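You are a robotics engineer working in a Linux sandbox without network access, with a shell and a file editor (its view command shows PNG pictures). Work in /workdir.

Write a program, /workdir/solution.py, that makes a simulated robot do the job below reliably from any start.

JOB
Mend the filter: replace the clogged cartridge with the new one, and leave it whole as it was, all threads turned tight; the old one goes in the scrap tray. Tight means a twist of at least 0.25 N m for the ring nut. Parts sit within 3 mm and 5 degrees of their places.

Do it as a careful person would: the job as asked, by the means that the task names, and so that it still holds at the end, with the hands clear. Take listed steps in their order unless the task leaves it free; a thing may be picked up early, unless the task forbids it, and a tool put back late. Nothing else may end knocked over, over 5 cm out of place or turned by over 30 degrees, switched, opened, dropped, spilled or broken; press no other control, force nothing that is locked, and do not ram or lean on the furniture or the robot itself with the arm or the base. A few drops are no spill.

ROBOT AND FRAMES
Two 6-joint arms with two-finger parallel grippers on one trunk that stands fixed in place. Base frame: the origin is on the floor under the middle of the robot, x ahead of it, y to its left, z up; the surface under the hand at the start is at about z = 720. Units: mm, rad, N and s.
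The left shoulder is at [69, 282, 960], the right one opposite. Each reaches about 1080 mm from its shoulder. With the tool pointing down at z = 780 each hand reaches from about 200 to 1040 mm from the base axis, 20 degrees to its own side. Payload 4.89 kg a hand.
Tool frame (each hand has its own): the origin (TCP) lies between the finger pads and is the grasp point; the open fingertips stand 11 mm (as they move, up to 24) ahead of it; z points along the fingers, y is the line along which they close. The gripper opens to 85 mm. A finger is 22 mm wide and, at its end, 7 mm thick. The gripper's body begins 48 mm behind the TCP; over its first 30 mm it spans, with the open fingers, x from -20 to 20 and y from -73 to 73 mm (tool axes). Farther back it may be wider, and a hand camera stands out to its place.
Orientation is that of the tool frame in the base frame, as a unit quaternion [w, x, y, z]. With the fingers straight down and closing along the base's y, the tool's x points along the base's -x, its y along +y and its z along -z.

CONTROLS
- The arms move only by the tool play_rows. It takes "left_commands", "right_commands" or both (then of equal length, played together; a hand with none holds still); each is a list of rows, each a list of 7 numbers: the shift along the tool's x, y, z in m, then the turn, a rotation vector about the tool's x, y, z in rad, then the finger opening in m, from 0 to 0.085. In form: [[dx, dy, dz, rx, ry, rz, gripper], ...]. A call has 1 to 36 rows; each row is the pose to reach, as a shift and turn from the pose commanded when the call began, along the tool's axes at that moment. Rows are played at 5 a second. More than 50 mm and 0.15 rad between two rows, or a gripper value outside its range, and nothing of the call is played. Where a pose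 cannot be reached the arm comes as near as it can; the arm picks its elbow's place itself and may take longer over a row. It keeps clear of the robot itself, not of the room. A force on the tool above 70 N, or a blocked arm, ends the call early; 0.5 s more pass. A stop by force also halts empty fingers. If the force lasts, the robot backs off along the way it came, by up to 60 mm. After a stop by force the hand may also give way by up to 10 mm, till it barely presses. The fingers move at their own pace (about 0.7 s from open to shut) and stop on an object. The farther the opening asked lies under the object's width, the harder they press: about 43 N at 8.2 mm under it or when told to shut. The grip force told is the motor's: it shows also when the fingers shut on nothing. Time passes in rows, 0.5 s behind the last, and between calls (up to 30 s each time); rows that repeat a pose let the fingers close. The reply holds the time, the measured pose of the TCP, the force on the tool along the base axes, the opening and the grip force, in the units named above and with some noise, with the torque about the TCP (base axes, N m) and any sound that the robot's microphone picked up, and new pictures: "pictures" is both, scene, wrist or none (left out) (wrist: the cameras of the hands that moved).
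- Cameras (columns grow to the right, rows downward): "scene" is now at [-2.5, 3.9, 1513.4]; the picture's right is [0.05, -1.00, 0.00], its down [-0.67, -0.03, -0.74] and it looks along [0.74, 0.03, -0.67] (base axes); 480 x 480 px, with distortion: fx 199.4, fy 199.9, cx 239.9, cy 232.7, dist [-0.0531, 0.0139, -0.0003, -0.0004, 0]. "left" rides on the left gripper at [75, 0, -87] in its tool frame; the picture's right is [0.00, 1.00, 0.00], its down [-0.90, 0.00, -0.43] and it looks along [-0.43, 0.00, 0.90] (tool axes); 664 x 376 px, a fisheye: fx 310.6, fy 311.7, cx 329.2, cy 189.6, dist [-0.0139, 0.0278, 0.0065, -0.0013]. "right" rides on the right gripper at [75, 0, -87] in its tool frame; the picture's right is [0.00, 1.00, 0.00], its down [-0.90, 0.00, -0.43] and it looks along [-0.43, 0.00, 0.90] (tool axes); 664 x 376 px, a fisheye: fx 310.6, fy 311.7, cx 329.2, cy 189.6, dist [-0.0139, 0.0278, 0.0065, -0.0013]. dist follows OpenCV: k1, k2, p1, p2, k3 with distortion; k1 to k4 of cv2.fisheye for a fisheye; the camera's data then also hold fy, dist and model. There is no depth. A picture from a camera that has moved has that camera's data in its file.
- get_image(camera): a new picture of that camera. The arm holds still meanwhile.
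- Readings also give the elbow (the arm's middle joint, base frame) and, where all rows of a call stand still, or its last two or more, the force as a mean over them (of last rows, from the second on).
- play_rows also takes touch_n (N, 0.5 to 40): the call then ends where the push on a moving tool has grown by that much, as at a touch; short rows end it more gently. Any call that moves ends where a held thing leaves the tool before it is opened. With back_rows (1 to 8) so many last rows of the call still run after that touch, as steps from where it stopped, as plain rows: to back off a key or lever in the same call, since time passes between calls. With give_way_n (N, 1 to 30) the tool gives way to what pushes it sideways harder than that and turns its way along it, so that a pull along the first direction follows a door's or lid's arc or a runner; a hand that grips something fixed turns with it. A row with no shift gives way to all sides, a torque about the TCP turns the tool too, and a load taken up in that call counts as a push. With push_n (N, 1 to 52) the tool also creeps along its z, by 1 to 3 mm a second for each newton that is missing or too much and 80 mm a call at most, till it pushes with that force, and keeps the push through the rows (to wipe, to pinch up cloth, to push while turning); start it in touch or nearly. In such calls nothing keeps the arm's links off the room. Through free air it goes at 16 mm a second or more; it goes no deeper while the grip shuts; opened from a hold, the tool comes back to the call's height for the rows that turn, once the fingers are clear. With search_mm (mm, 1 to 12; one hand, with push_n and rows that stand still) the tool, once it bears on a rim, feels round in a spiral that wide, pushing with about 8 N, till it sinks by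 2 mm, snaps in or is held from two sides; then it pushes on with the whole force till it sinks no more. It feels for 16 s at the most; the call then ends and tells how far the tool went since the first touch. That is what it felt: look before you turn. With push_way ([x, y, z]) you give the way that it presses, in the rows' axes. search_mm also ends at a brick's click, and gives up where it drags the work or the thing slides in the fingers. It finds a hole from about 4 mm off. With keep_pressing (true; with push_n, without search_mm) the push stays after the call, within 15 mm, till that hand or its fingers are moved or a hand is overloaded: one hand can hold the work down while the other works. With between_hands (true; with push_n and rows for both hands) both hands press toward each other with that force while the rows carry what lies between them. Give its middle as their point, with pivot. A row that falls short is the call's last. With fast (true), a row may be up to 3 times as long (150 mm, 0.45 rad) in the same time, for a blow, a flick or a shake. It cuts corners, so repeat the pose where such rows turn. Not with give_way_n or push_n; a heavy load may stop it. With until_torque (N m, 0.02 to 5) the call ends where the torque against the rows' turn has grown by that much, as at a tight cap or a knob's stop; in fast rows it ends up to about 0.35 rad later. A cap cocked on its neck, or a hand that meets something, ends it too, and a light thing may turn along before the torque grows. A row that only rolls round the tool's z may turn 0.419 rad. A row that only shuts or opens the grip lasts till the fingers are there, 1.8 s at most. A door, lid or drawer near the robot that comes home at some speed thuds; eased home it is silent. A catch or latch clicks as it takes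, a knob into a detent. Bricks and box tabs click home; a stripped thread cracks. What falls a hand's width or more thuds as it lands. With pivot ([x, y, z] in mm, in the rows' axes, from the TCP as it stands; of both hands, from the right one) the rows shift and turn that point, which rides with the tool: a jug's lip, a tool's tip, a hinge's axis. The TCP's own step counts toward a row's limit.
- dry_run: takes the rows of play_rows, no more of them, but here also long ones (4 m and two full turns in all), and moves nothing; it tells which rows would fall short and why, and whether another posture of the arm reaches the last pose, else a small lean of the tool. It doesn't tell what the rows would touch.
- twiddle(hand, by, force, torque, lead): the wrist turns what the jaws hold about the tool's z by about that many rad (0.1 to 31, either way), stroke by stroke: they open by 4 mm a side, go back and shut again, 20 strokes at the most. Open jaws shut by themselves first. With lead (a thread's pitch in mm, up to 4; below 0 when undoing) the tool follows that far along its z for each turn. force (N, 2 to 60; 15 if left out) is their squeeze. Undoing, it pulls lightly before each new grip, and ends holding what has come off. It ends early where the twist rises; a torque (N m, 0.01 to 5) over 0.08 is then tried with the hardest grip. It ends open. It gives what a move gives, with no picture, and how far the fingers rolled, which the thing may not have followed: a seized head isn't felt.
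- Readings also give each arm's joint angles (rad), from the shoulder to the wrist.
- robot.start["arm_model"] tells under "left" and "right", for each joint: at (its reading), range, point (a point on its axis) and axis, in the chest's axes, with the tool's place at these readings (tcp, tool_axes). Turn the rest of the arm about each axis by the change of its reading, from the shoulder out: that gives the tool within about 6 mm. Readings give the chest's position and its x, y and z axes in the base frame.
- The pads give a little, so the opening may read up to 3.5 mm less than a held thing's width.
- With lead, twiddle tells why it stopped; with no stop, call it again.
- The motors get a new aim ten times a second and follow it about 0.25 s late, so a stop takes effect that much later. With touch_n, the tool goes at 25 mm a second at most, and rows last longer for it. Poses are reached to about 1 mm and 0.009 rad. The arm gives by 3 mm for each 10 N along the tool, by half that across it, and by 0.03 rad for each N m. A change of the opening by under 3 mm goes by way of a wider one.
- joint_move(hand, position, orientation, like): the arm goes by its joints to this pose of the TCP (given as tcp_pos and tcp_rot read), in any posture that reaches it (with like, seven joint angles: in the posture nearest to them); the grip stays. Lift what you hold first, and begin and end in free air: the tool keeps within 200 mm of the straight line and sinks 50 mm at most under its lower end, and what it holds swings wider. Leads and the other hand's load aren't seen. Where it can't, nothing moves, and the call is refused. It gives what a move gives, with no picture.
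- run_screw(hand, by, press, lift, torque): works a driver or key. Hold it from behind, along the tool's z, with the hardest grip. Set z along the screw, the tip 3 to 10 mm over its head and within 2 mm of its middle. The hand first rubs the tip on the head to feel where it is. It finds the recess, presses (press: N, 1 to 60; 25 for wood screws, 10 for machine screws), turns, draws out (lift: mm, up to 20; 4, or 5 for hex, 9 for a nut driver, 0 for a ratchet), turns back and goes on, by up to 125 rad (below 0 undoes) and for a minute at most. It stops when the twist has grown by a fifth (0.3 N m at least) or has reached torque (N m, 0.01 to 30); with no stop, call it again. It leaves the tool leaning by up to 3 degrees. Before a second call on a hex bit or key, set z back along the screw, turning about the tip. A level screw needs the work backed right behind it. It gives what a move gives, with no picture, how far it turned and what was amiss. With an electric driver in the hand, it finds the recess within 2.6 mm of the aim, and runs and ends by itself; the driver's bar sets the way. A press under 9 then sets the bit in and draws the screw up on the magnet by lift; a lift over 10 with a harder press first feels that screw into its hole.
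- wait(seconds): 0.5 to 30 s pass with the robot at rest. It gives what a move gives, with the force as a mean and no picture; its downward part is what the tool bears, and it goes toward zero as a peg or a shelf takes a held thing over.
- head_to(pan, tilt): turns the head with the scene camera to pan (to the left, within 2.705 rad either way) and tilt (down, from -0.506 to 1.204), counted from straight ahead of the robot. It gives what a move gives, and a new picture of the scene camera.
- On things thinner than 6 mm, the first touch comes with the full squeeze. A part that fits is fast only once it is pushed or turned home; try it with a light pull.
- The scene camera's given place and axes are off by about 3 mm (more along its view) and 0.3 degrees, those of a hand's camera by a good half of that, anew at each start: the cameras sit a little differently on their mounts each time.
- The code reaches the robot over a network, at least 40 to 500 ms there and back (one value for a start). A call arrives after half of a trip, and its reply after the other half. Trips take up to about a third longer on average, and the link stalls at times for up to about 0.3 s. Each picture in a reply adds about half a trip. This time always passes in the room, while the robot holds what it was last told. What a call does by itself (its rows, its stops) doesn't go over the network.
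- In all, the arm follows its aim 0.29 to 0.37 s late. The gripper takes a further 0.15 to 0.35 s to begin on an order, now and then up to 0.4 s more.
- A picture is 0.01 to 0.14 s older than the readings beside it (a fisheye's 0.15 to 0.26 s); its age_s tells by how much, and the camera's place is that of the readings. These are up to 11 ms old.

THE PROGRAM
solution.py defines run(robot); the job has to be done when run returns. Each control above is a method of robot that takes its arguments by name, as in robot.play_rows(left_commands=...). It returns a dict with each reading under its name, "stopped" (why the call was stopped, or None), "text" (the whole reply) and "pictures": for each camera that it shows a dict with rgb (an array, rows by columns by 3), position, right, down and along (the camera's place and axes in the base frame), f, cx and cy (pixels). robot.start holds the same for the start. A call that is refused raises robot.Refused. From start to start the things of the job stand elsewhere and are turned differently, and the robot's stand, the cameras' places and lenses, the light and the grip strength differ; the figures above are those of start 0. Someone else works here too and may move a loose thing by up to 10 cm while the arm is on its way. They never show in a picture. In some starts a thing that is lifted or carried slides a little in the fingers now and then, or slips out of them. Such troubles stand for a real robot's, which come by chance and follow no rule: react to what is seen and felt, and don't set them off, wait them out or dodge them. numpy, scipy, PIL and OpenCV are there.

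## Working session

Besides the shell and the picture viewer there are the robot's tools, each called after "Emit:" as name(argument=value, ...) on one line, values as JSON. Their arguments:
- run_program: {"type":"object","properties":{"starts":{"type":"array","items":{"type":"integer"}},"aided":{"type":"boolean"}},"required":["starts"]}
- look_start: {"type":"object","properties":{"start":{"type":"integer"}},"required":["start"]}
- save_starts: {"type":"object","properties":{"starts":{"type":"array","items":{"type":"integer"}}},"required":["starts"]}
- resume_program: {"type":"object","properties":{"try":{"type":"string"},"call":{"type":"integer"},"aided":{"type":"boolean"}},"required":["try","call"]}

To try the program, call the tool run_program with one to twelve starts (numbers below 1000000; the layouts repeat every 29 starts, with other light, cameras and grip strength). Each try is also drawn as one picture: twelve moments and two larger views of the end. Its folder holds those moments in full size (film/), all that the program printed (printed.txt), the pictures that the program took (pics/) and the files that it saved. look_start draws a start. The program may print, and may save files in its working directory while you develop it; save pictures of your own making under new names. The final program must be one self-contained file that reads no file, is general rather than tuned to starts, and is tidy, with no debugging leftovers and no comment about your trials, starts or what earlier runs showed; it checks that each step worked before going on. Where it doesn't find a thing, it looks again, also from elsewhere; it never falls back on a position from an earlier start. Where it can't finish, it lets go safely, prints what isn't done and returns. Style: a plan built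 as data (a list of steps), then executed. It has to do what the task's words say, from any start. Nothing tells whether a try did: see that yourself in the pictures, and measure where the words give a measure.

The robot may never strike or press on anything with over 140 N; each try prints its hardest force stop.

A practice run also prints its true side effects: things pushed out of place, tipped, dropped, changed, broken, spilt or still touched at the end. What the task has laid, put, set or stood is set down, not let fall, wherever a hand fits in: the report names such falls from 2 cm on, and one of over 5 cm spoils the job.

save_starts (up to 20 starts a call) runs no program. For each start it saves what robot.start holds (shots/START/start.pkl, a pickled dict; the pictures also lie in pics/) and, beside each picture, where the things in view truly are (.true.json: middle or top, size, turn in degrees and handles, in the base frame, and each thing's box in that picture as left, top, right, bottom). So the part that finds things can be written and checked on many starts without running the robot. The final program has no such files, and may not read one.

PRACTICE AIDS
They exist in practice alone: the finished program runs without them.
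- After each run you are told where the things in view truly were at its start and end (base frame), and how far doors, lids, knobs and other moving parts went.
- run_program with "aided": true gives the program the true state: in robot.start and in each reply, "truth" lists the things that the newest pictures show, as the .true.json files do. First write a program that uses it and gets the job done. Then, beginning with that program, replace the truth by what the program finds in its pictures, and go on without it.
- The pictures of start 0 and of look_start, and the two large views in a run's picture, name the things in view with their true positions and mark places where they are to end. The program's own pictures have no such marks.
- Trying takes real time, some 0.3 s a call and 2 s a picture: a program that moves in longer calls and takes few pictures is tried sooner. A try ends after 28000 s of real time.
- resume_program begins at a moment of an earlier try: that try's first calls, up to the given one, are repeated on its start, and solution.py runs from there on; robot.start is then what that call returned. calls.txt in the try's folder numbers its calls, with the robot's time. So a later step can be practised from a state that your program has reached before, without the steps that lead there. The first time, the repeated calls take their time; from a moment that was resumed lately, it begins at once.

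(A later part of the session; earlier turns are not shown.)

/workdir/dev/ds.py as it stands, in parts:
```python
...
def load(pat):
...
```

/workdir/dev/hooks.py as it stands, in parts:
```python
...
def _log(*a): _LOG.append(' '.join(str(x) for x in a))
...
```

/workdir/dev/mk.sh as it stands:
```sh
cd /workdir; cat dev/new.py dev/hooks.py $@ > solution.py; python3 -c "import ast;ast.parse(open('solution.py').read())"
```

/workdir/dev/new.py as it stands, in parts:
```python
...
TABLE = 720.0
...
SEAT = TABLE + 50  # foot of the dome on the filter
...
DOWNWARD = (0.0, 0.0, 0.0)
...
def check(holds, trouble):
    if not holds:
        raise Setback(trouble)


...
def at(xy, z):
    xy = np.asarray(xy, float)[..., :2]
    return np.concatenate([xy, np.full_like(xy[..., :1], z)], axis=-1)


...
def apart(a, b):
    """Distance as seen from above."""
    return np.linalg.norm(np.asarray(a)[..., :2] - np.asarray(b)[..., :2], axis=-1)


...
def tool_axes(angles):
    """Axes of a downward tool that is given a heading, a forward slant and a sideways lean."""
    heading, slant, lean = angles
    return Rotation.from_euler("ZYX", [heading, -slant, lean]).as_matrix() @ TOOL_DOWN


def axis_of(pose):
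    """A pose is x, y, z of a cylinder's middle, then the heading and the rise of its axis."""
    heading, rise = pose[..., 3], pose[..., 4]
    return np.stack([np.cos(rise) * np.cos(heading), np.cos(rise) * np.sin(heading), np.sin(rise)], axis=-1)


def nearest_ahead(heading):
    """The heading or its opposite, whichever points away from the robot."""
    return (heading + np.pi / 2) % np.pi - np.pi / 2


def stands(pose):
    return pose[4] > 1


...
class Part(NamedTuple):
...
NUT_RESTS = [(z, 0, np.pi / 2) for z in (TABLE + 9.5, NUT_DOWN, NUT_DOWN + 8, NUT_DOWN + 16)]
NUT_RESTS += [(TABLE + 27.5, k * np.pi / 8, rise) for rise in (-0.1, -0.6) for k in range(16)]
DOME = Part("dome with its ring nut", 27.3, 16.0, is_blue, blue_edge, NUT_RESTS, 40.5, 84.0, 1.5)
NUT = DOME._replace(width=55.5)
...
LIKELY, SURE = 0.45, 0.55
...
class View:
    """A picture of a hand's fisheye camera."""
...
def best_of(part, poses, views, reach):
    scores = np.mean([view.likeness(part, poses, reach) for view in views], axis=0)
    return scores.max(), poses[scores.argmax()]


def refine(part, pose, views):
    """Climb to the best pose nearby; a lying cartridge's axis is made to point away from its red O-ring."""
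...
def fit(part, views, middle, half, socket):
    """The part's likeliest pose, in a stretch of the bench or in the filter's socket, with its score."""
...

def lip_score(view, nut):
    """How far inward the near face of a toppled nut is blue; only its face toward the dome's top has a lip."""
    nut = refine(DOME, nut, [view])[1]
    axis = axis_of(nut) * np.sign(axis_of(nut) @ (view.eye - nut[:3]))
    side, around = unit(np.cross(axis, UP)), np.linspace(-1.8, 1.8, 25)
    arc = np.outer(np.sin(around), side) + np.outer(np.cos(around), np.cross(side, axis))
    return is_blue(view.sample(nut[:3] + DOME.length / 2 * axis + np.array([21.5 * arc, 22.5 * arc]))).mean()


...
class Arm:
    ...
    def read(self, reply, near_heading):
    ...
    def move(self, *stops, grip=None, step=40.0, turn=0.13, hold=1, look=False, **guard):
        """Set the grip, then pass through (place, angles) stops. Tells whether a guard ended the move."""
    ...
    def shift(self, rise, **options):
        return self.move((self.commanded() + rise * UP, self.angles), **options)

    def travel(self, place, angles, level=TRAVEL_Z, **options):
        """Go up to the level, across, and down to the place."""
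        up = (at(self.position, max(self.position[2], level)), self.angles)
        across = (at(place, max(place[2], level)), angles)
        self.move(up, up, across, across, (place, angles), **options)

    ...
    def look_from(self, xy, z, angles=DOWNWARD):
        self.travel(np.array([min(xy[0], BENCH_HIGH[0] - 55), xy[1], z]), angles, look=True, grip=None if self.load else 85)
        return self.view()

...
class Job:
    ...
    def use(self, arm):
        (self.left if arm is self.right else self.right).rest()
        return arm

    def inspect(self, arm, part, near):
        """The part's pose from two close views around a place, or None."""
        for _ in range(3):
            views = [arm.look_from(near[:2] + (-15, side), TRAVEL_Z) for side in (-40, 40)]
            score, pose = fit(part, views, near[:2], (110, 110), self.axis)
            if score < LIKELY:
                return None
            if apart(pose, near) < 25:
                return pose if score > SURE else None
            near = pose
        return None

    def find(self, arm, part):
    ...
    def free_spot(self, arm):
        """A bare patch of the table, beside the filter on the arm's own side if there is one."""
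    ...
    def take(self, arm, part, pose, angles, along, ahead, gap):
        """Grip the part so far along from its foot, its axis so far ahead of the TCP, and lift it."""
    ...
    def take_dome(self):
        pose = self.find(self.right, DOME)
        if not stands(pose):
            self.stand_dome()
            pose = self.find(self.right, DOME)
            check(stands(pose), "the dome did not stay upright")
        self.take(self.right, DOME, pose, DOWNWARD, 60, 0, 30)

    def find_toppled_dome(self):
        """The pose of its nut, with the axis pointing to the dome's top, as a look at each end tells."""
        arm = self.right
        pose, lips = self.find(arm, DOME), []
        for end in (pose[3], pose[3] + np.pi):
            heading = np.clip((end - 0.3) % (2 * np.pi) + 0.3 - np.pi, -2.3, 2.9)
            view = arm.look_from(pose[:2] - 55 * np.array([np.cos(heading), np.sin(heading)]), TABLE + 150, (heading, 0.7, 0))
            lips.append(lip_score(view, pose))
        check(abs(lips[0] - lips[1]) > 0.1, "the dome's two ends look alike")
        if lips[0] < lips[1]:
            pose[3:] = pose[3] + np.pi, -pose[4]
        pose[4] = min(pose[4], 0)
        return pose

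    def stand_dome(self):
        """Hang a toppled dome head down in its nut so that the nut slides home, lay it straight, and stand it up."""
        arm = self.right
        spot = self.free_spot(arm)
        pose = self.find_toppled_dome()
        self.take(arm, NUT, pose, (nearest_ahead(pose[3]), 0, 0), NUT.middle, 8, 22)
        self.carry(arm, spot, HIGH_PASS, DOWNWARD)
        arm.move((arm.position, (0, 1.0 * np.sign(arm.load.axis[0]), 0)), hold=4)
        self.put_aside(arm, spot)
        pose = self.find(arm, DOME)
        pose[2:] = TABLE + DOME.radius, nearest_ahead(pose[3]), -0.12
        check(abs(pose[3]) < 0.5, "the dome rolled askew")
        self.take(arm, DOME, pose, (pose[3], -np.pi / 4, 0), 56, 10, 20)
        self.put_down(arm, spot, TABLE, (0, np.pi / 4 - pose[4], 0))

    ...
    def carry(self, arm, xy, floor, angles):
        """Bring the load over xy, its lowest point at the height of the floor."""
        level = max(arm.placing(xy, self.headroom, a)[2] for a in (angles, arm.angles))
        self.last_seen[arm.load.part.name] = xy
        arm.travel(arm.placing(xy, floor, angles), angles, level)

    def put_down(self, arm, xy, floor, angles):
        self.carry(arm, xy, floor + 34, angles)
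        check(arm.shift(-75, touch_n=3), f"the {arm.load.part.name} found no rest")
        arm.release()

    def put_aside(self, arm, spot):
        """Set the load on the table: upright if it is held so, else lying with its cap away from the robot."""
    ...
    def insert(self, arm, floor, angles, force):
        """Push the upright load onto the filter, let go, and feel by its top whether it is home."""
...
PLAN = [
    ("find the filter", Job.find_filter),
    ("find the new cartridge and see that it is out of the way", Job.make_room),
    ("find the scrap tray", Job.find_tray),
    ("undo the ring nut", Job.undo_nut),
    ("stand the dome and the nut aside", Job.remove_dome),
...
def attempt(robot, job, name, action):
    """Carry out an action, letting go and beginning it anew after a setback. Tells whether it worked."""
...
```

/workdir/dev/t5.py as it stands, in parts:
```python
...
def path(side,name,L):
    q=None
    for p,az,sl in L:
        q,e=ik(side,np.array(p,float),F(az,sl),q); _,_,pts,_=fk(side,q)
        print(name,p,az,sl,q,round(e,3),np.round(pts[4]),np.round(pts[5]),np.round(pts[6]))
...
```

```bash
cd /workdir; grep -h "take_dome/stand_dome" runs/03[2-5]*/log.txt | cut -c1-150; grep -h "stand_dome/put_down\|put_aside/put_down" runs/03[2-4]*/log.txt | cut -c1-110 | head -30; python3 - <<'E'
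import sys,pickle,numpy as np
sys.path.insert(0,'dev')
import new as S
D=pickle.load(open('runs/030_start126/data.pkl','rb'))
for a,b in zip(D,D[1:]):
    if a['tag'].startswith('inspect') and b['tag'].startswith('inspect') and abs(b['p'][1]-a['p'][1]-80)<15:
        t=[t for t in b['truth'] if t['name']=='ring nut' and 'centre' in t]
        if t and 10<t[0]['tilt']<30:
            vs=[S.View(d['pic'],d['err']) for d in (a,b)]; c=np.array(t[0]['centre'])
            print(b['n'],c,*[np.round(x,2) for x in S.fit(S.DOME,vs,c[:2],(40,40),np.array([632,35.]))],*[np.round(x,2) for x in S.fit(S.DOME._replace(rests=S.NUT_RESTS[:1]),vs,c[:2],(40,40),np.array([632,35.]))])
E
grep -A40 "filter dome.* 28$" runs/030_start126/log.txt | cut -c1-170
```

```text
39 [433] r take_dome/stand_dome (508.7,-133.9,910.8) (0.00,-1.00,0.00) F(-0.4,0.2,-1.7) Mz -0.01 op 54.9 32.9 
97 [594] r take_dome/stand_dome (432.6,-98.9,912.5) (0.01,1.00,0.01) F(-0.8,0.0,-2.1) Mz 0.02 op 54.8 33.2 
174 [805] r take_dome/stand_dome (501.4,-99.4,903.6) (-0.00,-1.00,0.00) F(-0.3,0.1,-2.6) Mz 0.0 op 55.2 36.7 
86 [590] r take_dome/stand_dome (498.6,-52.5,904.6) (0.00,-1.00,0.00) F(0.2,-0.4,-1.8) Mz 0.02 op 54.8 33.1 
133 [738] r take_dome/stand_dome (512.4,-51.9,916.1) (0.01,-1.00,-0.00) F(0.3,0.3,-2.3) Mz -0.02 op 55.4 30.9 
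26 [399] r take_dome/stand_dome (513.7,-99.1,912.4) (0.00,-1.00,0.00) F(-0.1,-0.3,-2.0) Mz 0.01 op 54.5 43.6 
92 [581] r take_dome/stand_dome (386.0,-173.6,913.2) (0.00,1.00,0.01) F(0.6,-0.8,-2.6) Mz -0.02 op 54.7 40.5 
130 [691] r take_dome/stand_dome (431.8,-99.3,913.2) (0.01,1.00,0.01) F(-0.9,0.4,-2.4) Mz 0.0 op 54.8 43.0 
194 [864] r take_dome/stand_dome (433.7,-99.7,912.7) (0.00,1.00,-0.00) F(-0.3,-0.4,-3.0) Mz -0.02 op 55.1 39.0 
170 [547] r take_dome/stand_dome (494.1,-109.1,912.7) (-0.01,-1.00,0.01) F(-0.3,-0.4,-1.9) Mz 0.0 op 54.8 22.1 
42 [444] r put_aside/put_down (424.4,-132.3,755.0) (3.14,-0.00,0.00) F(0.1,0.3,-0.5) Mz -0.04 op 54.9 32.3 ['s
57 [487] r stand_dome/put_down (458.2,-133.5,786.4) (0.01,-0.90,-0.00) F(-0.4,0.2,-2.3) Mz -0.01 op 39.5 37.0 
99 [601] r put_aside/put_down (431.7,-100.0,755.5) (0.01,-0.06,-0.00) F(0.6,0.4,-1.2) Mz 0.0 op 54.8 33.3 ['st
113 [638] r stand_dome/put_down (462.4,-100.0,789.2) (-0.01,-0.90,0.01) F(-0.1,-0.1,-2.1) Mz 0.01 op 39.2 36.4
177 [816] r put_aside/put_down (428.3,-100.4,753.3) (3.14,0.79,0.00) F(0.4,0.3,1.9) Mz 0.01 op 55.1 36.7 ['sto
194 [861] r stand_dome/put_down (466.7,-100.7,788.6) (-0.01,-0.91,0.01) F(1.5,0.2,0.5) Mz -0.04 op 39.8 32.1 [
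89 [602] r put_aside/put_down (429.6,-52.5,756.7) (-3.14,0.79,0.00) F(0.0,-0.1,-1.0) Mz 0.01 op 54.8 32.2 ['st
104 [648] r stand_dome/put_down (466.2,-51.0,782.0) (0.01,-0.91,-0.01) F(0.4,0.5,0.3) Mz 0.01 op 39.0 28.3 ['s
136 [750] r put_aside/put_down (427.8,-49.5,761.3) (3.14,0.10,0.00) F(-0.4,0.0,-1.2) Mz -0.01 op 55.4 30.9 ['s
152 [798] r stand_dome/put_down (461.5,-50.8,784.2) (-0.00,-0.91,0.00) F(-0.3,0.2,0.1) Mz -0.05 op 39.6 28.3 [
29 [410] r put_aside/put_down (432.0,-100.0,754.7) (3.14,-0.00,-0.00) F(0.2,1.0,-0.1) Mz 0.01 op 54.5 43.2 ['s
43 [451] r stand_dome/put_down (466.5,-100.1,785.4) (0.00,-0.91,0.00) F(1.0,1.1,0.2) Mz -0.03 op 38.9 44.0 ['s
94 [588] r put_aside/put_down (385.9,-173.8,755.4) (-0.00,-0.02,0.00) F(0.1,0.4,-0.5) Mz -0.02 op 54.7 40.3 ['
107 [623] r stand_dome/put_down (419.4,-174.9,787.8) (-0.00,-0.90,0.01) F(-0.1,-0.4,-1.4) Mz 0.04 op 39.0 44.4
111 [634] r put_aside/put_down (464.4,25.4,753.1) (0.01,0.66,0.00) F(-0.4,-0.4,-2.0) Mz 0.03 op 39.0 44.3 ['st
132 [698] r put_aside/put_down (429.4,-99.6,756.6) (0.00,-0.07,-0.00) F(0.5,-0.5,-1.4) Mz -0.04 op 54.8 43.4 [
145 [734] r stand_dome/put_down (465.0,-99.7,785.4) (0.00,-0.91,-0.00) F(-0.5,0.1,0.7) Mz -0.05 op 39.2 44.4 [
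196 [871] r put_aside/put_down (432.8,-101.2,753.6) (-0.00,-0.25,0.00) F(0.2,-0.8,-2.5) Mz 0.02 op 55.1 39.0 [
209 [906] r stand_dome/put_down (467.2,-99.2,784.1) (0.00,-0.91,0.00) F(0.6,-0.1,0.9) Mz 0.03 op 39.2 36.9 ['s
142 [371.  17. 738.] 0.89 [372.    16.5  736.25   0.     1.57] 0.89 [372.    16.5  736.25   0.     1.57]
       CHANGED filter dome [335.0, 21.0, 821.0] [386.0, 15.0, 767.0] -129.0 28
       CHANGED ring nut [321.0, 31.0, 782.0] [371.0, 17.0, 738.0] -110.0 18
139 [698] r _run/look_from (416.8,-4.7,1002.4) (0.01,0.00,0.00) F(-0.7,0.4,-0.7) Mz 0.0 op 85.1 0.0 
140 [700] r _run/look_from (416.5,-5.6,1000.7) (-0.00,0.00,-0.00) F(0.1,0.2,0.1) Mz 0.01 op 85.1 0.0 
DROP 5 [([371.0, 17.0, 738.0], 18), ([386.0, 15.0, 767.0], 28)]
STEP take errs (0.0,0.0,0.0) (0.0,0.0,0.0) turned 0.00
141 [703] r inspect/look_from (355.7,-27.7,895.3) (-0.00,-0.01,-0.00) F(0.5,-0.1,-0.4) Mz 0.0 op 85.1 0.1 
142 [705] r inspect/look_from (356.6,58.1,892.6) (0.00,0.00,0.00) F(-0.4,-0.4,0.3) Mz 0.03 op 85.1 0.1 
    FIT dome with its ring nut 2 0.89 (372.00,16.50,736.25,0.00,1.57) err (1.0,-0.5,-1.8)
143 [709] r take_dome/take (370.7,18.0,834.1) (0.00,0.00,-0.01) F(-1.4,-0.1,-0.3) Mz -0.02 op 70.8 0.1 
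    HOVER dome with its ring nut 1.10 (0.0,0.0)
144 [710] r take/settle (372.2,16.8,835.0) (0.00,-0.01,0.00) F(-0.4,-0.1,0.0) Mz 0.01 op 70.8 0.1 
145 [713] r take_dome/take (372.4,16.3,782.3) (0.00,0.00,0.00) F(-0.2,0.7,0.8) Mz 0.01 op 70.8 0.0 
146 [715] r take_dome/take (372.4,16.4,782.4) (-0.01,0.00,0.00) F(0.2,0.4,0.6) Mz -0.03 op 39.7 29.6 
147 [717] r take_dome/take (373.0,18.0,804.3) (-0.01,0.00,0.00) F(-0.3,-1.5,-1.1) Mz 0.02 op 39.7 28.9 
       filter dome [387.0, 17.0, 789.0] -130.0 28 in tool (-14.1,-0.9,15.2)
       ring nut [372.0, 20.0, 759.0] -110.0 18 in tool (0.8,1.9,45.3)
    SLIDE dome with its ring nut 0.45 (0.0,0.0,8.0) err (0.5,-1.9,-7.6)
148 [720] r run/_run (496.9,12.5,937.8) (0.00,-0.03,-0.14) F(-0.3,-0.4,-1.7) Mz -0.06 op 39.7 29.2 
       filter dome [511.0, 10.0, 923.0] -131.0 26 in tool (-13.6,-0.3,15.4)
       ring nut [497.0, 8.0, 893.0] -111.0 16 in tool (1.2,1.9,45.0)
149 [722] r run/_run (365.5,-19.0,937.9) (0.00,-0.03,-0.14) F(-0.3,0.2,-0.6) Mz 0.02 op 50.3 0.0 ['heard: thud']
       CHANGED filter dome [511.0, 10.0, 923.0] [433.0, 8.0, 743.0] -68.0 98
       CHANGED ring nut [497.0, 8.0, 893.0] [402.0, 2.0, 747.0] -78.0 90
150 [725] r _run/look_from (416.7,-5.4,1000.9) (0.00,0.00,0.00) F(0.2,0.9,0.7) Mz 0.02 op 85.2 0.1 
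151 [727] r _run/look_from (417.9,-4.6,1000.1) (0.00,0.00,0.00) F(-1.0,0.0,-0.4) Mz 0.02 op 85.2 0.1 
DROP 6 [([402.0, 2.0, 747.0], 90), ([433.0, 8.0, 743.0], 98)]
```

```bash
cd /workdir; cat > dev/t14.py <<'E'
import sys,pickle,glob,json,numpy as np
from PIL import Image
sys.path.insert(0,'dev')
import new as S
def V(n,run='runs/037_start427'):
    d=json.load(open(f'{run}/pics/{n}_right.json')); d['rgb']=np.array(Image.open(f'{run}/pics/{n}_right.png').convert('RGB')); return d,np.zeros(3)
samples=[('427a',[V(191),V(193)],np.array([475,-102.,738]),18),('427b',[V(195),V(196)],np.array([475,-102.,738]),18)]
for f in sorted(glob.glob('runs/0[23]*/data.pkl')+glob.glob('runs/01[79]*/data.pkl')):
    D=[d for d in pickle.load(open(f,'rb')) if d['pic'] is not None and 'p' in d and 'err' in d]
    for a,b in zip(D,D[1:]):
        if a['tag'].startswith('inspect') and b['tag'].startswith('inspect') and abs(b['p'][1]-a['p'][1]-80)<15 and b['truth']:
            near=(a['p'][:2]+b['p'][:2])/2+(15,0)
            t=[t for t in b['truth'] if t['name']=='ring nut' and 'centre' in t and S.apart(t['centre'],near)<25 and t['tilt']<40 and t['centre'][2]<760]
            if t: samples.append((f[5:17]+':'+str(b['n']),[(d['pic'],d['err']) for d in (a,b)],np.array(t[0]['centre']),t[0]['tilt']))
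pickle.dump(samples,open('/tmp/nuts.pkl','wb')); print(len(samples))
E
python3 dev/t14.py; cat > dev/t15.py <<'E'
import sys,pickle,numpy as np
from itertools import product
sys.path.insert(0,'dev')
import new as S
BODY=S.Part('b',20.5,50,lambda c:np.ones(c.shape[:-1]),S.any_edge,[],0,0,0)
R=[]
for name,pics,c,tilt in pickle.load(open('/tmp/nuts.pkl','rb')):
    vs=[S.View(*p) for p in pics]
    s,p=S.fit(S.DOME._replace(rests=S.NUT_RESTS[:1]),vs,c[:2],(12,12),np.array([632,35.]))
    H=np.arange(24)*np.pi/12
    sh=np.array(list(product((-2,-1,0,1,2),(-2,-1,0,1,2),(-2,0,2))))
    P=np.array([[*(p[:3]+d),h,1.26] for h in H for d in sh])
    s1,p1=S.best_of(S.DOME,P,vs,1.2)
    def body(rise,hs):
        Q=np.array([[*(p[:3]+d),h,rise] for h in hs for d in sh]); Q[:,:3]+=(30 if rise<1.5 else 29)*S.axis_of(Q)
        return S.best_of(BODY,Q,vs,2)
    b0,_=body(np.pi/2,[0]); b1,q=body(1.08,H)
    R.append((tilt,p[2],s1-s,b1-b0))
    if tilt>5 or p[2]>733.5 or s1>s or b1>b0: print(name,c,tilt,'z',p[2],'nut %.2f %.2f h %.2f'%(s,s1,p1[3]),'body %.2f %.2f h %.2f'%(b0,b1,q[3]))
R=np.array(R); print(np.percentile(R[R[:,0]<5][:,1:],[0,5,50,95,100],axis=0).round(2))
E
python3 dev/t15.py | tail -40
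```

```text
110
427a [ 475. -102.  738.] 18 z 739.5 nut 0.79 0.94 h 5.76 body 0.62 0.68 h 5.76
427b [ 475. -102.  738.] 18 z 738.75 nut 0.78 0.93 h 5.50 body 0.64 0.68 h 5.76
019_start131:74 [ 473. -100.  729.] 0 z 733.75 nut 0.85 0.81 h 0.00 body 0.76 0.66 h 2.88
019_start131:126 [471. -66. 729.] 0 z 734.25 nut 0.83 0.81 h 0.00 body 0.77 0.67 h 2.62
028_start122:9 [428.  13. 729.] 0 z 735.25 nut 0.88 0.84 h 0.00 body 0.79 0.67 h 2.88
030_start126:142 [371.  17. 738.] 18 z 736.25 nut 0.89 0.97 h 0.00 body 0.63 0.69 h 2.88
033_start122:3 [472. -51. 729.] 0 z 735.75 nut 0.89 0.84 h 0.00 body 0.77 0.65 h 2.88
033_start122:16 [421.  25. 729.] 0 z 734.75 nut 0.87 0.85 h 0.00 body 0.78 0.68 h 2.62
033_start122:26 [379.  19. 729.] 0 z 734.75 nut 0.88 0.86 h 0.00 body 0.80 0.65 h 2.88
033_start122:37 [393.  25. 729.] 0 z 734.25 nut 0.90 0.83 h 0.00 body 0.79 0.68 h 2.88
033_start122:49 [378.  57. 729.] 0 z 734.75 nut 0.89 0.85 h 0.00 body 0.81 0.67 h 2.62
033_start122:61 [398.  57. 729.] 0 z 734.5 nut 0.87 0.82 h 6.02 body 0.79 0.67 h 2.62
033_start122:108 [474. -51. 729.] 0 z 736.0 nut 0.87 0.83 h 0.00 body 0.76 0.67 h 2.62
033_start122:156 [471. -51. 729.] 0 z 734.75 nut 0.90 0.84 h 0.00 body 0.78 0.67 h 2.62
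033_start122:168 [463.  73. 729.] 0 z 736.25 nut 0.85 0.82 h 0.00 body 0.77 0.66 h 2.88
[[ 7.2750e+02 -1.0000e-01 -1.7000e-01]
 [ 7.2940e+02 -8.0000e-02 -1.4000e-01]
 [ 7.3150e+02 -5.0000e-02 -1.2000e-01]
 [ 7.3475e+02 -2.0000e-02 -8.0000e-02]
 [ 7.3625e+02 -0.0000e+00 -5.0000e-02]]
```

```bash
cd /workdir; python3 - <<'E'
s=open('dev/new.py').read()
def rep(a,b):
    global s
    assert s.count(a)==1,(s.count(a),a)
    s=s.replace(a,b)
rep('''def lip_score(view, nut):''','''def upright_or_cocked(nut, views):
    """The pose of a nut that lies about level on the table; a cocked one props its dome askew."""
    level, upright = refine(DOME, np.r_[nut[:3], 0, np.pi / 2], views)
    tilted, cocked = max((refine(DOME, np.r_[nut[:3], k * np.pi / 8, COCKED], views) for k in range(16)), key=lambda f: f[0])
    return cocked if tilted > level + 0.035 else upright


def lip_score(view, nut):''')
rep('''DOME = Part("dome with''','''COCKED = np.radians(72)  # rise of a nut that is wedged on the dome
DOME = Part("dome with''')
rep('''            if apart(pose, near) < 25:
                return pose if score > SURE else None
''','''            if part is DOME and abs(pose[4]) > 0.85 and pose[2] < TABLE + 30:
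                pose = upright_or_cocked(pose, views)
            if apart(pose, near) < 25:
                return pose if score > SURE else None
''')
rep('''        if not stands(pose):
            self.stand_dome()
            pose = self.find(self.right, DOME)
            check(stands(pose), "the dome did not stay upright")
''','''        if pose[4] <= COCKED:
            (self.straighten_dome if stands(pose) else self.stand_dome)(self.free_spot(self.right))
            pose = self.find(self.right, DOME)
            check(pose[4] > COCKED, "the dome did not stay upright")
''')
rep('''    def find_toppled_dome(self):''','''    def straighten_dome(self, spot):
        """Lift a dome that stands askew, and set it down straight."""
        arm = self.right
        pose = self.find(arm, DOME)
        self.take(arm, DOME, pose, (nearest_ahead(pose[3]), 0, 0), 60, 0, 38)
        self.put_down(arm, spot, TABLE, (0, -1.4 * np.arcsin(arm.load.axis[0]), 0))

    def find_toppled_dome(self):''')
rep('''    def stand_dome(self):''','''    def stand_dome(self, spot):''')
rep('''        arm = self.right
        spot = self.free_spot(arm)
        pose = self.find_toppled_dome()
''','''        arm = self.right
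        pose = self.find_toppled_dome()
''')
open('dev/new.py','w').write(s)
E
cat > dev/e6.py <<'E'

def _run(robot):
    job = Job(robot); arm = job.right; job.use(arm)
    arm.look_from((480, -20), 1000)
    print([(_T[n]['centre'], _T[n]['tilt']) for n in ('ring nut', 'filter dome')])
    for name, dx, z, ang in (('set', -7, 786, (0, 0.9, 0)), ('hang', -40, 912, (0, 1.0, 0)), ('lay', -44, 756, (np.pi, -0.79, 0))):
        for x in (360, 400, 440, 480):
            line = ''
            for y in (-200, -150, -100, -50, 0, 50, 135):
                rows = []
                for p, a in ((np.array([x + dx, y, 960.]), DOWNWARD), (np.array([x + dx, y, 930.]), np.array(ang) / 2), (np.array([x + dx, y, 930.]), ang), (np.array([x + dx, y, z]), ang)):
                    rows.append([*(p - arm.position) @ arm.axes / 1000, *Rotation.from_matrix(arm.axes.T @ tool_axes(a)).as_rotvec(), 0.085])
                t = robot.dry_run(right_commands=np.array(rows).tolist())['text']
                _log(name, x, y, t[:300].replace('\n', ' '))
                line += ' X' if 'short' in t and 'no row' not in t.lower() else ' .'
            print(name, x, line)
    job.axis = np.array(_T['new cartridge']['centre'][:2]); job.turned = 0
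    job.last_seen[DOME.name] = np.array(_T['ring nut']['centre'][:2])
    for step in PLAN[-3:]:
        print(step[0], attempt(robot, job, *step))
E
sh dev/mk.sh dev/e6.py
```

```text
(no output)
```

Emit:
resume_program(try="037_start427", call=150, aided=true)

```text
start 427: the program ran to its end; ended at 982 s after 251 calls; force stops 0; side effects: none; picture: runs/038_start427/film.png
truly, at the start (base frame, mm): filter dome middle [632.0, 35.0, 812.0], turned -90.0 degrees; new cartridge middle [692.0, 281.0, 734.0], turned 25.0 degrees; ring nut middle [632.0, 35.0, 769.0], turned -90.0 degrees; scrap tray top [557.0, -245.0, 724.0], turned -90.0 degrees; cartridge rack middle [612.0, 344.0, 732.0], turned -57.0 degrees; scrap tray middle [557.0, -245.0, 735.0], turned -90.0 degrees; brass stem middle [532.0, -450.0, 759.0], turned -90.0 degrees; filter leaflet middle [813.0, 84.0, 853.0], turned -91.0 degrees; yellow lead plug middle [494.0, 569.0, 727.0], turned -146.0 degrees; air coupling middle [582.0, -450.0, 757.0], turned -90.0 degrees; brass stem middle [482.0, -450.0, 759.0], turned -90.0 degrees; brass stem middle [432.0, -450.0, 759.0], turned -90.0 degrees; black hose plug middle [444.0, 569.0, 727.0], turned -146.0 degrees
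truly, at the end (base frame, mm): filter dome middle [500.0, 216.0, 744.0], turned -5.0 degrees; new cartridge middle [470.0, -82.0, 734.0], turned -92.0 degrees; ring nut middle [502.0, 197.0, 749.0], turned -170.0 degrees; clogged cartridge middle [561.0, -247.0, 738.0], turned -89.0 degrees; scrap tray top [557.0, -245.0, 724.0], turned -90.0 degrees; brass stem middle [432.0, -450.0, 759.0], turned -90.0 degrees; brass stem middle [482.0, -450.0, 759.0], turned -90.0 degrees; brass stem middle [432.0, -500.0, 759.0], turned -90.0 degrees; brass stem middle [482.0, -500.0, 759.0], turned -90.0 degrees; brass stem middle [532.0, -450.0, 759.0], turned -90.0 degrees; brass stem middle [532.0, -500.0, 759.0], turned -90.0 degrees; air coupling middle [582.0, -450.0, 757.0], turned -90.0 degrees; stem rack middle [507.0, -475.0, 733.0], turned -90.0 degrees; exhaust silencer middle [582.0, -500.0, 758.0], turned -90.0 degrees; black hose plug middle [444.0, 569.0, 727.0], turned -146.0 degrees; blue hose plug middle [394.0, 569.0, 727.0], turned -146.0 degrees
[([471.0, -127.0, 729.0], 0), ([471.0, -128.0, 762.0], 0)]
set 360  X . . . . . .
set 400  . . . . . . .
set 440  . . . . . . .
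set 480  . . . . . . .
hang 360  X . . . . . .
hang 400  X . . . . . .
hang 440  . . . . . . .
hang 480  . . . . . . .
lay 360  X . . . . . .
lay 400  X . . . . . .
lay 440  . . . . . . .
lay 480  . . . . . . .
put the dome and the nut back: the dome with its ring nut is not home
put the dome and the nut back: the dome with its ring nut slid in the fingers
put the dome and the nut back: the dome with its ring nut slid in the fingers
put the dome and the nut back: the dome with its ring nut slid in the fingers
put the dome and the nut back: the dome with its ring nut slid in the fingers
put the dome and the nut back: the dome with its ring nut slid in the fingers
put the dome and the nut back: the dome with its ring nut is not home
put the dome and the nut back False
turn the ring nut tight: the fingers missed the nut
turn the ring nut tight: the fingers missed the nut
turn the ring nut tight: the fingers missed the nut
turn the ring nut tight: the fingers missed the nut
turn the ring nut tight: the fingers missed the nut
turn the ring nut tight: the fingers missed the nut
turn the ring nut tight: the fingers missed the nut
turn the ring nut tight False
take the hands clear True
```

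```bash
cd /workdir; grep -E "^(set|hang|lay) (360|400) (-200|-50) " runs/038_start427/log.txt | cut -c1-330
cat > dev/e7.py <<'E'

def _run(robot):
    job = Job(robot); arm = job.right; job.use(arm)
    rng = np.random.default_rng(int(robot.start['time'] * 10) + SEED)
    arm.look_from((480, -20), 1000)
    job.axis = np.array(_T['new cartridge']['centre'][:2]); job.turned = 0
    assert abs(job.axis[0] - 632) < 3
    def state():
        arm.look_from(np.array(_T['ring nut']['centre'][:2]), 960); return str([(_T[n]['centre'], _T[n]['tilt']) for n in ('ring nut', 'filter dome')])
    for k in range(N):
        state()
        c = np.array(_T['ring nut']['centre'], float); h = HEADS[k % len(HEADS)]; tip = TIPS[k % len(TIPS)]
        def pose(z, slant, ahead=0):
            a = (h, slant, 0); return at(c[:2] + ahead * np.array([np.cos(h), np.sin(h)]), z) - 10 * tool_axes(a)[:, 2], a
        s0 = 0.75
        arm.travel(at(pose(737, s0)[0], 800), pose(737, s0)[1], grip=78); arm.move(pose(740, s0), step=10); arm.move(grip=46)
        arm.move(pose(752, s0), step=4); arm.move(pose(752, s0 - tip, 8 * np.sign(tip)), turn=0.05)
        arm.move(pose(740, s0 - tip, 8 * np.sign(tip)), step=3, touch_n=3)
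        arm.move(grip=80, hold=3); arm.move((arm.position - 50 * arm.axes[:, 2], arm.angles)); arm.shift(100)
        msg = state(); print(k, h, tip, msg); _log('SETUP', k, msg)
        job.last_seen[DOME.name] = np.array(_T['ring nut']['centre'][:2])
        if not attempt(robot, job, 'take', Job.take_dome): return
        if k == N - 1: break
        job.put_aside(arm, job.axis + (-170, -100))
    job.insert(arm, SEAT, DOWNWARD, 12)
    for step in PLAN[-2:]:
        print(step[0], attempt(robot, job, *step))
TRIES = 4; N = 5; SEED = 3; HEADS = [0.0, 0.9, -0.5, 1.5, 0.4]; TIPS = [0.33, 0.4, 0.28, 0.33, 0.36]
E
sh dev/mk.sh dev/e7.py
```

```text
set 360 -200 right hand would fall short: row 3, 4 (row 3: the arm would meet the robot's body; short by 0.0 mm and 0.087 rad; no clear posture reaches the last pose from here; it does with the tool turned by [-0.157, 0.0, -0.209] rad about the base axes)
set 360 -50 every row is in reach
set 400 -200 every row is in reach
set 400 -50 every row is in reach
hang 360 -200 right hand would fall short: row 3, 4 (row 3: the arm would meet the robot's body; short by 0.0 mm and 0.279 rad; no clear posture reaches the last pose from here; it does with the tool turned by [-0.14, 0.0, -0.227] rad about the base axes)
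hang 360 -50 every row is in reach
hang 400 -200 right hand would fall short: row 3, 4 (row 3: the arm would meet the robot's body; short by 0.0 mm and 0.157 rad; no clear posture reaches the last pose from here; it does with the tool turned by [-0.14, 0.0, -0.227] rad about the base axes)
hang 400 -50 every row is in reach
lay 360 -200 right hand would fall short: row 3, 4 (row 3: the arm would meet the robot's body; short by 0.0 mm and 0.087 rad; no clear posture reaches the last pose from here; it does with the tool turned by [0.122, -0.192, 0.14] rad about the base axes)
lay 360 -50 every row is in reach
lay 400 -200 right hand would fall short: row 4 (row 4: the arm would meet the robot's body; short by 162.0 mm and 0.0 rad; no clear posture reaches the last pose from here; it does with the tool turned by [0.192, 0.0, 0.192] rad about the base axes)
lay 400 -50 every row is in reach
```

Emit:
resume_program(try="019_start121", call=109, aided=true)

```text
start 121: the program ran to its end; ended at 771 s after 169 calls; force stops 0; side effects: none; picture: runs/039_start121/film.png
truly, at the start (base frame, mm): filter dome middle [632.0, 35.0, 812.0], turned -90.0 degrees; new cartridge middle [610.0, 208.0, 754.0], turned 90.0 degrees; ring nut middle [632.0, 35.0, 769.0], turned -90.0 degrees; scrap tray top [557.0, -245.0, 724.0], turned -90.0 degrees; scrap tray middle [557.0, -245.0, 735.0], turned -90.0 degrees; cartridge rack middle [567.0, 305.0, 732.0], turned -90.0 degrees; brass stem middle [532.0, -450.0, 759.0], turned -90.0 degrees; brass stem middle [482.0, -450.0, 759.0], turned -90.0 degrees; air coupling middle [582.0, -450.0, 757.0], turned -90.0 degrees; brass stem middle [432.0, -450.0, 759.0], turned -90.0 degrees; filter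 leaflet middle [794.0, -68.0, 853.0], turned -96.0 degrees; brass stem middle [532.0, -500.0, 759.0], turned -90.0 degrees; brass stem middle [482.0, -500.0, 759.0], turned -90.0 degrees; exhaust silencer middle [582.0, -500.0, 758.0], turned -90.0 degrees; brass stem middle [432.0, -500.0, 759.0], turned -90.0 degrees; stem rack middle [507.0, -475.0, 733.0], turned -90.0 degrees
truly, at the end (base frame, mm): filter dome middle [632.0, 35.0, 812.0], turned -86.0 degrees; new cartridge middle [632.0, 35.0, 801.0], turned 90.0 degrees; ring nut middle [632.0, 35.0, 769.0], turned -55.0 degrees; clogged cartridge middle [565.0, -240.0, 738.0], turned -90.0 degrees; scrap tray top [557.0, -245.0, 724.0], turned -90.0 degrees; brass stem middle [432.0, -450.0, 759.0], turned -90.0 degrees; brass stem middle [482.0, -450.0, 759.0], turned -90.0 degrees; brass stem middle [432.0, -500.0, 759.0], turned -90.0 degrees; brass stem middle [482.0, -500.0, 759.0], turned -90.0 degrees; brass stem middle [532.0, -450.0, 759.0], turned -90.0 degrees; brass stem middle [532.0, -500.0, 759.0], turned -90.0 degrees; air coupling middle [582.0, -450.0, 757.0], turned -90.0 degrees; stem rack middle [507.0, -475.0, 733.0], turned -90.0 degrees; exhaust silencer middle [582.0, -500.0, 758.0], turned -90.0 degrees; black hose plug middle [444.0, 569.0, 727.0], turned -146.0 degrees; blue hose plug middle [394.0, 569.0, 727.0], turned -146.0 degrees
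0 0.0 0.33 [([476.0, -94.0, 729.0], 0), ([476.0, -94.0, 762.0], 0)]
1 0.9 0.4 [([461.0, -67.0, 729.0], 0), ([461.0, -66.0, 762.0], 0)]
2 -0.5 0.28 [([464.0, -67.0, 729.0], 0), ([464.0, -67.0, 762.0], 0)]
3 1.5 0.33 [([459.0, -64.0, 729.0], 0), ([459.0, -65.0, 762.0], 0)]
4 0.4 0.36 [([464.0, -63.0, 729.0], 0), ([464.0, -63.0, 762.0], 0)]
turn the ring nut tight True
take the hands clear True
```

```bash
cd /workdir; cat > dev/e7.py <<'E'

def _run(robot):
    job = Job(robot); arm = job.right; job.use(arm)
    arm.look_from((480, -20), 1000)
    job.axis = np.array(_T['new cartridge']['centre'][:2]); job.turned = 0
    assert abs(job.axis[0] - 632) < 3
    def state():
        arm.look_from(np.array(_T['ring nut']['centre'][:2]), 960); return str([(_T[n]['centre'], _T[n]['tilt']) for n in ('ring nut', 'filter dome')])
    job.last_seen[DOME.name] = np.array(_T['ring nut']['centre'][:2])
    for k in range(N + 1):
        if not attempt(robot, job, 'take', Job.take_dome): return
        if k == N: break
        h, tip = SET[k % len(SET)]
        job.carry(arm, job.axis + (-180, -80), TABLE + 25, (h, tip, 0))
        arm.shift(-45, touch_n=2.5, step=3)
        _log('HELD', _T['filter dome']['centre'], _T['filter dome']['tilt'], _T['ring nut']['centre'], _T['ring nut']['tilt'])
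        arm.load = None
        arm.move(grip=44, hold=4); arm.move(grip=75, hold=2); arm.shift(110)
        msg = state(); print(k, h, tip, msg); _log('SETUP', k, msg)
        job.last_seen[DOME.name] = np.array(_T['ring nut']['centre'][:2])
    job.insert(arm, SEAT, DOWNWARD, 12)
    for step in PLAN[-2:]:
        print(step[0], attempt(robot, job, *step))
TRIES = 4; N = 6; SET = [(0.0, 0.49), (0.9, -0.52), (-0.6, 0.46), (1.5, 0.5), (0.4, -0.48), (-1.0, -0.5)]
E
sh dev/mk.sh dev/e7.py
```

```text
(no output)
```

Emit:
resume_program(try="019_start121", call=109, aided=true)

```text
start 121: the program ran to its end; ended at 771 s after 166 calls; force stops 0; side effects: none; picture: runs/040_start121/film.png
truly, at the start (base frame, mm): filter dome middle [632.0, 35.0, 812.0], turned -90.0 degrees; new cartridge middle [610.0, 208.0, 754.0], turned 90.0 degrees; ring nut middle [632.0, 35.0, 769.0], turned -90.0 degrees; scrap tray top [557.0, -245.0, 724.0], turned -90.0 degrees; scrap tray middle [557.0, -245.0, 735.0], turned -90.0 degrees; cartridge rack middle [567.0, 305.0, 732.0], turned -90.0 degrees; brass stem middle [532.0, -450.0, 759.0], turned -90.0 degrees; brass stem middle [482.0, -450.0, 759.0], turned -90.0 degrees; air coupling middle [582.0, -450.0, 757.0], turned -90.0 degrees; brass stem middle [432.0, -450.0, 759.0], turned -90.0 degrees; filter leaflet middle [794.0, -68.0, 853.0], turned -96.0 degrees; brass stem middle [532.0, -500.0, 759.0], turned -90.0 degrees; brass stem middle [482.0, -500.0, 759.0], turned -90.0 degrees; exhaust silencer middle [582.0, -500.0, 758.0], turned -90.0 degrees; brass stem middle [432.0, -500.0, 759.0], turned -90.0 degrees; stem rack middle [507.0, -475.0, 733.0], turned -90.0 degrees
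truly, at the end (base frame, mm): filter dome middle [632.0, 35.0, 812.0], turned -21.0 degrees; new cartridge middle [632.0, 35.0, 801.0], turned 90.0 degrees; ring nut middle [632.0, 35.0, 769.0], turned 11.0 degrees; clogged cartridge middle [565.0, -240.0, 738.0], turned -90.0 degrees; scrap tray top [557.0, -245.0, 724.0], turned -90.0 degrees; brass stem middle [432.0, -450.0, 759.0], turned -90.0 degrees; brass stem middle [482.0, -450.0, 759.0], turned -90.0 degrees; brass stem middle [432.0, -500.0, 759.0], turned -90.0 degrees; brass stem middle [482.0, -500.0, 759.0], turned -90.0 degrees; brass stem middle [532.0, -450.0, 759.0], turned -90.0 degrees; brass stem middle [532.0, -500.0, 759.0], turned -90.0 degrees; air coupling middle [582.0, -450.0, 757.0], turned -90.0 degrees; stem rack middle [507.0, -475.0, 733.0], turned -90.0 degrees; exhaust silencer middle [582.0, -500.0, 758.0], turned -90.0 degrees; black hose plug middle [444.0, 569.0, 727.0], turned -146.0 degrees; blue hose plug middle [394.0, 569.0, 727.0], turned -146.0 degrees
0 0.0 0.49 [([469.0, -47.0, 729.0], 0), ([468.0, -47.0, 762.0], 0)]
1 0.9 -0.52 [([433.0, -69.0, 729.0], 0), ([433.0, -69.0, 762.0], 0)]
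2 -0.6 0.46 [([465.0, -51.0, 729.0], 0), ([465.0, -51.0, 762.0], 0)]
3 1.5 0.5 [([452.0, -24.0, 729.0], 0), ([453.0, -23.0, 762.0], 0)]
4 0.4 -0.48 [([429.0, -58.0, 729.0], 0), ([429.0, -58.0, 762.0], 0)]
5 -1.0 -0.5 [([439.0, -25.0, 729.0], 0), ([439.0, -24.0, 762.0], 0)]
turn the ring nut tight True
take the hands clear True
```

```bash
cd /workdir; grep -B4 -A6 "^HELD" runs/040_start121/log.txt | cut -c1-150 | head -40; grep -h "^HELD" runs/040_start121/log.txt
```

```text
       ring nut [470.0, -45.0, 753.0] -41.0 27 in tool (2.2,0.3,60.2)
10 [354] r run/_run (444.6,-46.2,787.3) (-0.01,-0.48,0.00) F(-0.2,-0.3,-3.4) Mz 0.0 op 39.9 33.6 ['stopped in row 9 (right hand): the force on the too
       filter dome [451.0, -46.0, 772.0] -91.0 27 in tool (1.4,0.2,16.5)
       ring nut [468.0, -46.0, 737.0] -39.0 17 in tool (2.6,0.3,55.4)
HELD [451.0, -46.0, 772.0] 27 [468.0, -46.0, 737.0] 17
11 [356] r run/_run (444.7,-46.2,787.5) (-0.01,-0.48,0.00) F(0.4,0.0,0.0) Mz -0.01 op 44.3 0.1 
       CHANGED filter dome [451.0, -46.0, 772.0] [468.0, -47.0, 762.0] -86.0 0
       CHANGED ring nut [468.0, -46.0, 737.0] [469.0, -47.0, 729.0] -39.0 0
12 [358] r run/_run (444.7,-46.2,787.5) (-0.01,-0.48,0.00) F(0.0,-0.6,0.4) Mz 0.0 op 75.7 0.0 
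13 [360] r run/_run (443.9,-44.4,897.6) (-0.01,-0.48,0.01) F(-0.1,0.1,0.4) Mz 0.0 op 75.7 0.1 
14 [363] r state/look_from (470.3,-48.1,959.9) (-0.00,-0.00,-0.00) F(-0.4,0.0,0.1) Mz -0.03 op 85.3 0.1 
--
       ring nut [439.0, -62.0, 755.0] 9.0 29 in tool (1.3,0.0,61.3)
22 [386] r run/_run (457.5,-38.4,786.3) (0.90,0.52,0.00) F(0.0,0.0,-2.6) Mz 0.0 op 40.1 33.3 ['stopped in row 10 (right hand): the force on the tool c
       filter dome [451.0, -47.0, 771.0] -35.0 29 in tool (1.8,-0.3,18.6)
       ring nut [440.0, -60.0, 739.0] 9.0 17 in tool (0.7,0.2,54.9)
HELD [451.0, -47.0, 771.0] 29 [440.0, -60.0, 739.0] 17
23 [389] r run/_run (457.4,-38.4,786.3) (0.90,0.52,0.00) F(0.4,0.2,-0.3) Mz -0.02 op 44.4 0.0 
       CHANGED filter dome [451.0, -47.0, 771.0] [433.0, -69.0, 762.0] -34.0 0
       CHANGED ring nut [440.0, -60.0, 739.0] [433.0, -69.0, 729.0] 12.0 0
24 [390] r run/_run (457.4,-38.4,786.3) (0.90,0.52,0.00) F(-0.7,1.0,-0.1) Mz 0.0 op 75.2 0.1 
25 [392] r run/_run (457.1,-36.4,895.6) (0.90,0.51,0.00) F(-0.4,-0.2,0.1) Mz 0.01 op 75.2 0.1 
26 [396] r state/look_from (434.6,-70.3,959.4) (0.00,-0.00,-0.00) F(-0.3,0.2,0.1) Mz -0.03 op 85.1 0.1 
--
       ring nut [465.0, -53.0, 753.0] -20.0 26 in tool (3.9,0.2,60.3)
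37 [422] r run/_run (445.4,-40.4,787.2) (-0.60,-0.46,0.00) F(0.8,0.4,-1.7) Mz 0.03 op 39.3 31.5 ['stopped in row 10 (right hand): the force on the too
       filter dome [450.0, -44.0, 770.0] -71.0 26 in tool (2.4,-0.4,18.0)
       ring nut [463.0, -52.0, 736.0] -22.0 14 in tool (3.9,0.1,55.2)
HELD [450.0, -44.0, 770.0] 26 [463.0, -52.0, 736.0] 14
38 [424] r run/_run (445.5,-40.4,787.4) (-0.60,-0.46,0.00) F(-0.4,-0.1,-0.3) Mz 0.01 op 44.0 0.0 
       CHANGED filter dome [450.0, -44.0, 770.0] [465.0, -51.0, 762.0] -69.0 0
       CHANGED ring nut [463.0, -52.0, 736.0] [465.0, -51.0, 729.0] -23.0 0
39 [426] r run/_run (445.5,-40.4,787.4) (-0.60,-0.46,0.00) F(0.5,0.2,-0.6) Mz 0.02 op 74.8 0.0 
40 [428] r run/_run (446.1,-43.5,896.9) (-0.60,-0.46,0.00) F(-0.3,-0.3,-0.4) Mz 0.02 op 74.8 0.0 
41 [432] r state/look_from (464.2,-49.1,961.7) (-0.00,-0.00,0.00) F(0.1,1.0,-0.1) Mz 0.0 op 84.5 0.0 
--
       ring nut [453.0, -28.0, 752.0] 59.0 29 in tool (3.5,0.6,61.1)
51 [458] r run/_run (451.5,-54.0,787.1) (1.51,-0.50,-0.00) F(0.0,-0.5,-1.6) Mz 0.02 op 40.1 31.5 ['stopped in row 10 (right hand): the force on the to
       filter dome [452.0, -48.0, 770.0] 15.0 29 in tool (2.9,-0.0,17.9)
       ring nut [453.0, -31.0, 737.0] 62.0 16 in tool (3.8,0.2,55.0)
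HELD [451.0, -46.0, 772.0] 27 [468.0, -46.0, 737.0] 17
HELD [451.0, -47.0, 771.0] 29 [440.0, -60.0, 739.0] 17
HELD [450.0, -44.0, 770.0] 26 [463.0, -52.0, 736.0] 14
HELD [452.0, -48.0, 770.0] 29 [453.0, -31.0, 737.0] 16
HELD [451.0, -46.0, 770.0] 27 [437.0, -53.0, 736.0] 14
HELD [451.0, -43.0, 770.0] 28 [443.0, -29.0, 736.0] 15
```

```bash
cd /workdir; python3 - <<'E'
s=open('dev/e7.py').read()
s=s.replace("arm.shift(-45, touch_n=2.5, step=3)","arm.shift(-45, touch_n=2.5, step=3); arm.shift(-9, touch_n=14, step=1.5)")
s=s.replace("SET = [(0.0, 0.49), (0.9, -0.52), (-0.6, 0.46), (1.5, 0.5), (0.4, -0.48), (-1.0, -0.5)]","SET = [(0.0, 0.52), (0.9, -0.56), (-0.6, 0.6), (1.5, 0.54), (0.4, -0.5), (-1.0, -0.58)]")
open('dev/e7.py','w').write(s)
E
sh dev/mk.sh dev/e7.py
```

```text
(no output)
```

Emit:
resume_program(try="019_start121", call=109, aided=true)

```text
start 121: the program ran to its end; ended at 959 s after 228 calls; force stops 0; side effects: none; picture: runs/041_start121/film.png
truly, at the start (base frame, mm): filter dome middle [632.0, 35.0, 812.0], turned -90.0 degrees; new cartridge middle [610.0, 208.0, 754.0], turned 90.0 degrees; ring nut middle [632.0, 35.0, 769.0], turned -90.0 degrees; scrap tray top [557.0, -245.0, 724.0], turned -90.0 degrees; scrap tray middle [557.0, -245.0, 735.0], turned -90.0 degrees; cartridge rack middle [567.0, 305.0, 732.0], turned -90.0 degrees; brass stem middle [532.0, -450.0, 759.0], turned -90.0 degrees; brass stem middle [482.0, -450.0, 759.0], turned -90.0 degrees; air coupling middle [582.0, -450.0, 757.0], turned -90.0 degrees; brass stem middle [432.0, -450.0, 759.0], turned -90.0 degrees; filter leaflet middle [794.0, -68.0, 853.0], turned -96.0 degrees; brass stem middle [532.0, -500.0, 759.0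], turned -90.0 degrees; brass stem middle [482.0, -500.0, 759.0], turned -90.0 degrees; exhaust silencer middle [582.0, -500.0, 758.0], turned -90.0 degrees; brass stem middle [432.0, -500.0, 759.0], turned -90.0 degrees; stem rack middle [507.0, -475.0, 733.0], turned -90.0 degrees
truly, at the end (base frame, mm): filter dome middle [632.0, 35.0, 812.0], turned 150.0 degrees; new cartridge middle [632.0, 35.0, 801.0], turned 90.0 degrees; ring nut middle [632.0, 35.0, 769.0], turned 180.0 degrees; clogged cartridge middle [565.0, -240.0, 738.0], turned -90.0 degrees; scrap tray top [557.0, -245.0, 724.0], turned -90.0 degrees; brass stem middle [432.0, -450.0, 759.0], turned -90.0 degrees; brass stem middle [482.0, -450.0, 759.0], turned -90.0 degrees; brass stem middle [432.0, -500.0, 759.0], turned -90.0 degrees; brass stem middle [482.0, -500.0, 759.0], turned -90.0 degrees; brass stem middle [532.0, -450.0, 759.0], turned -90.0 degrees; brass stem middle [532.0, -500.0, 759.0], turned -90.0 degrees; air coupling middle [582.0, -450.0, 757.0], turned -90.0 degrees; stem rack middle [507.0, -475.0, 733.0], turned -90.0 degrees; exhaust silencer middle [582.0, -500.0, 758.0], turned -90.0 degrees; black hose plug middle [444.0, 569.0, 727.0], turned -146.0 degrees; blue hose plug middle [394.0, 569.0, 727.0], turned -146.0 degrees
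0 0.0 0.52 [([478.0, -45.0, 729.0], 0), ([478.0, -45.0, 762.0], 0)]
1 0.9 -0.56 [([457.0, -39.0, 747.0], 90), ([469.0, -29.0, 745.0], 102)]
2 -0.6 0.6 [([445.0, -41.0, 747.0], 90), ([419.0, -23.0, 744.0], 98)]
3 1.5 0.54 [([454.0, -22.0, 729.0], 0), ([454.0, -22.0, 762.0], 0)]
4 0.4 -0.5 [([429.0, -54.0, 729.0], 0), ([429.0, -54.0, 762.0], 0)]
5 -1.0 -0.58 [([436.0, -17.0, 729.0], 0), ([436.0, -17.0, 762.0], 0)]
turn the ring nut tight True
take the hands clear True
```

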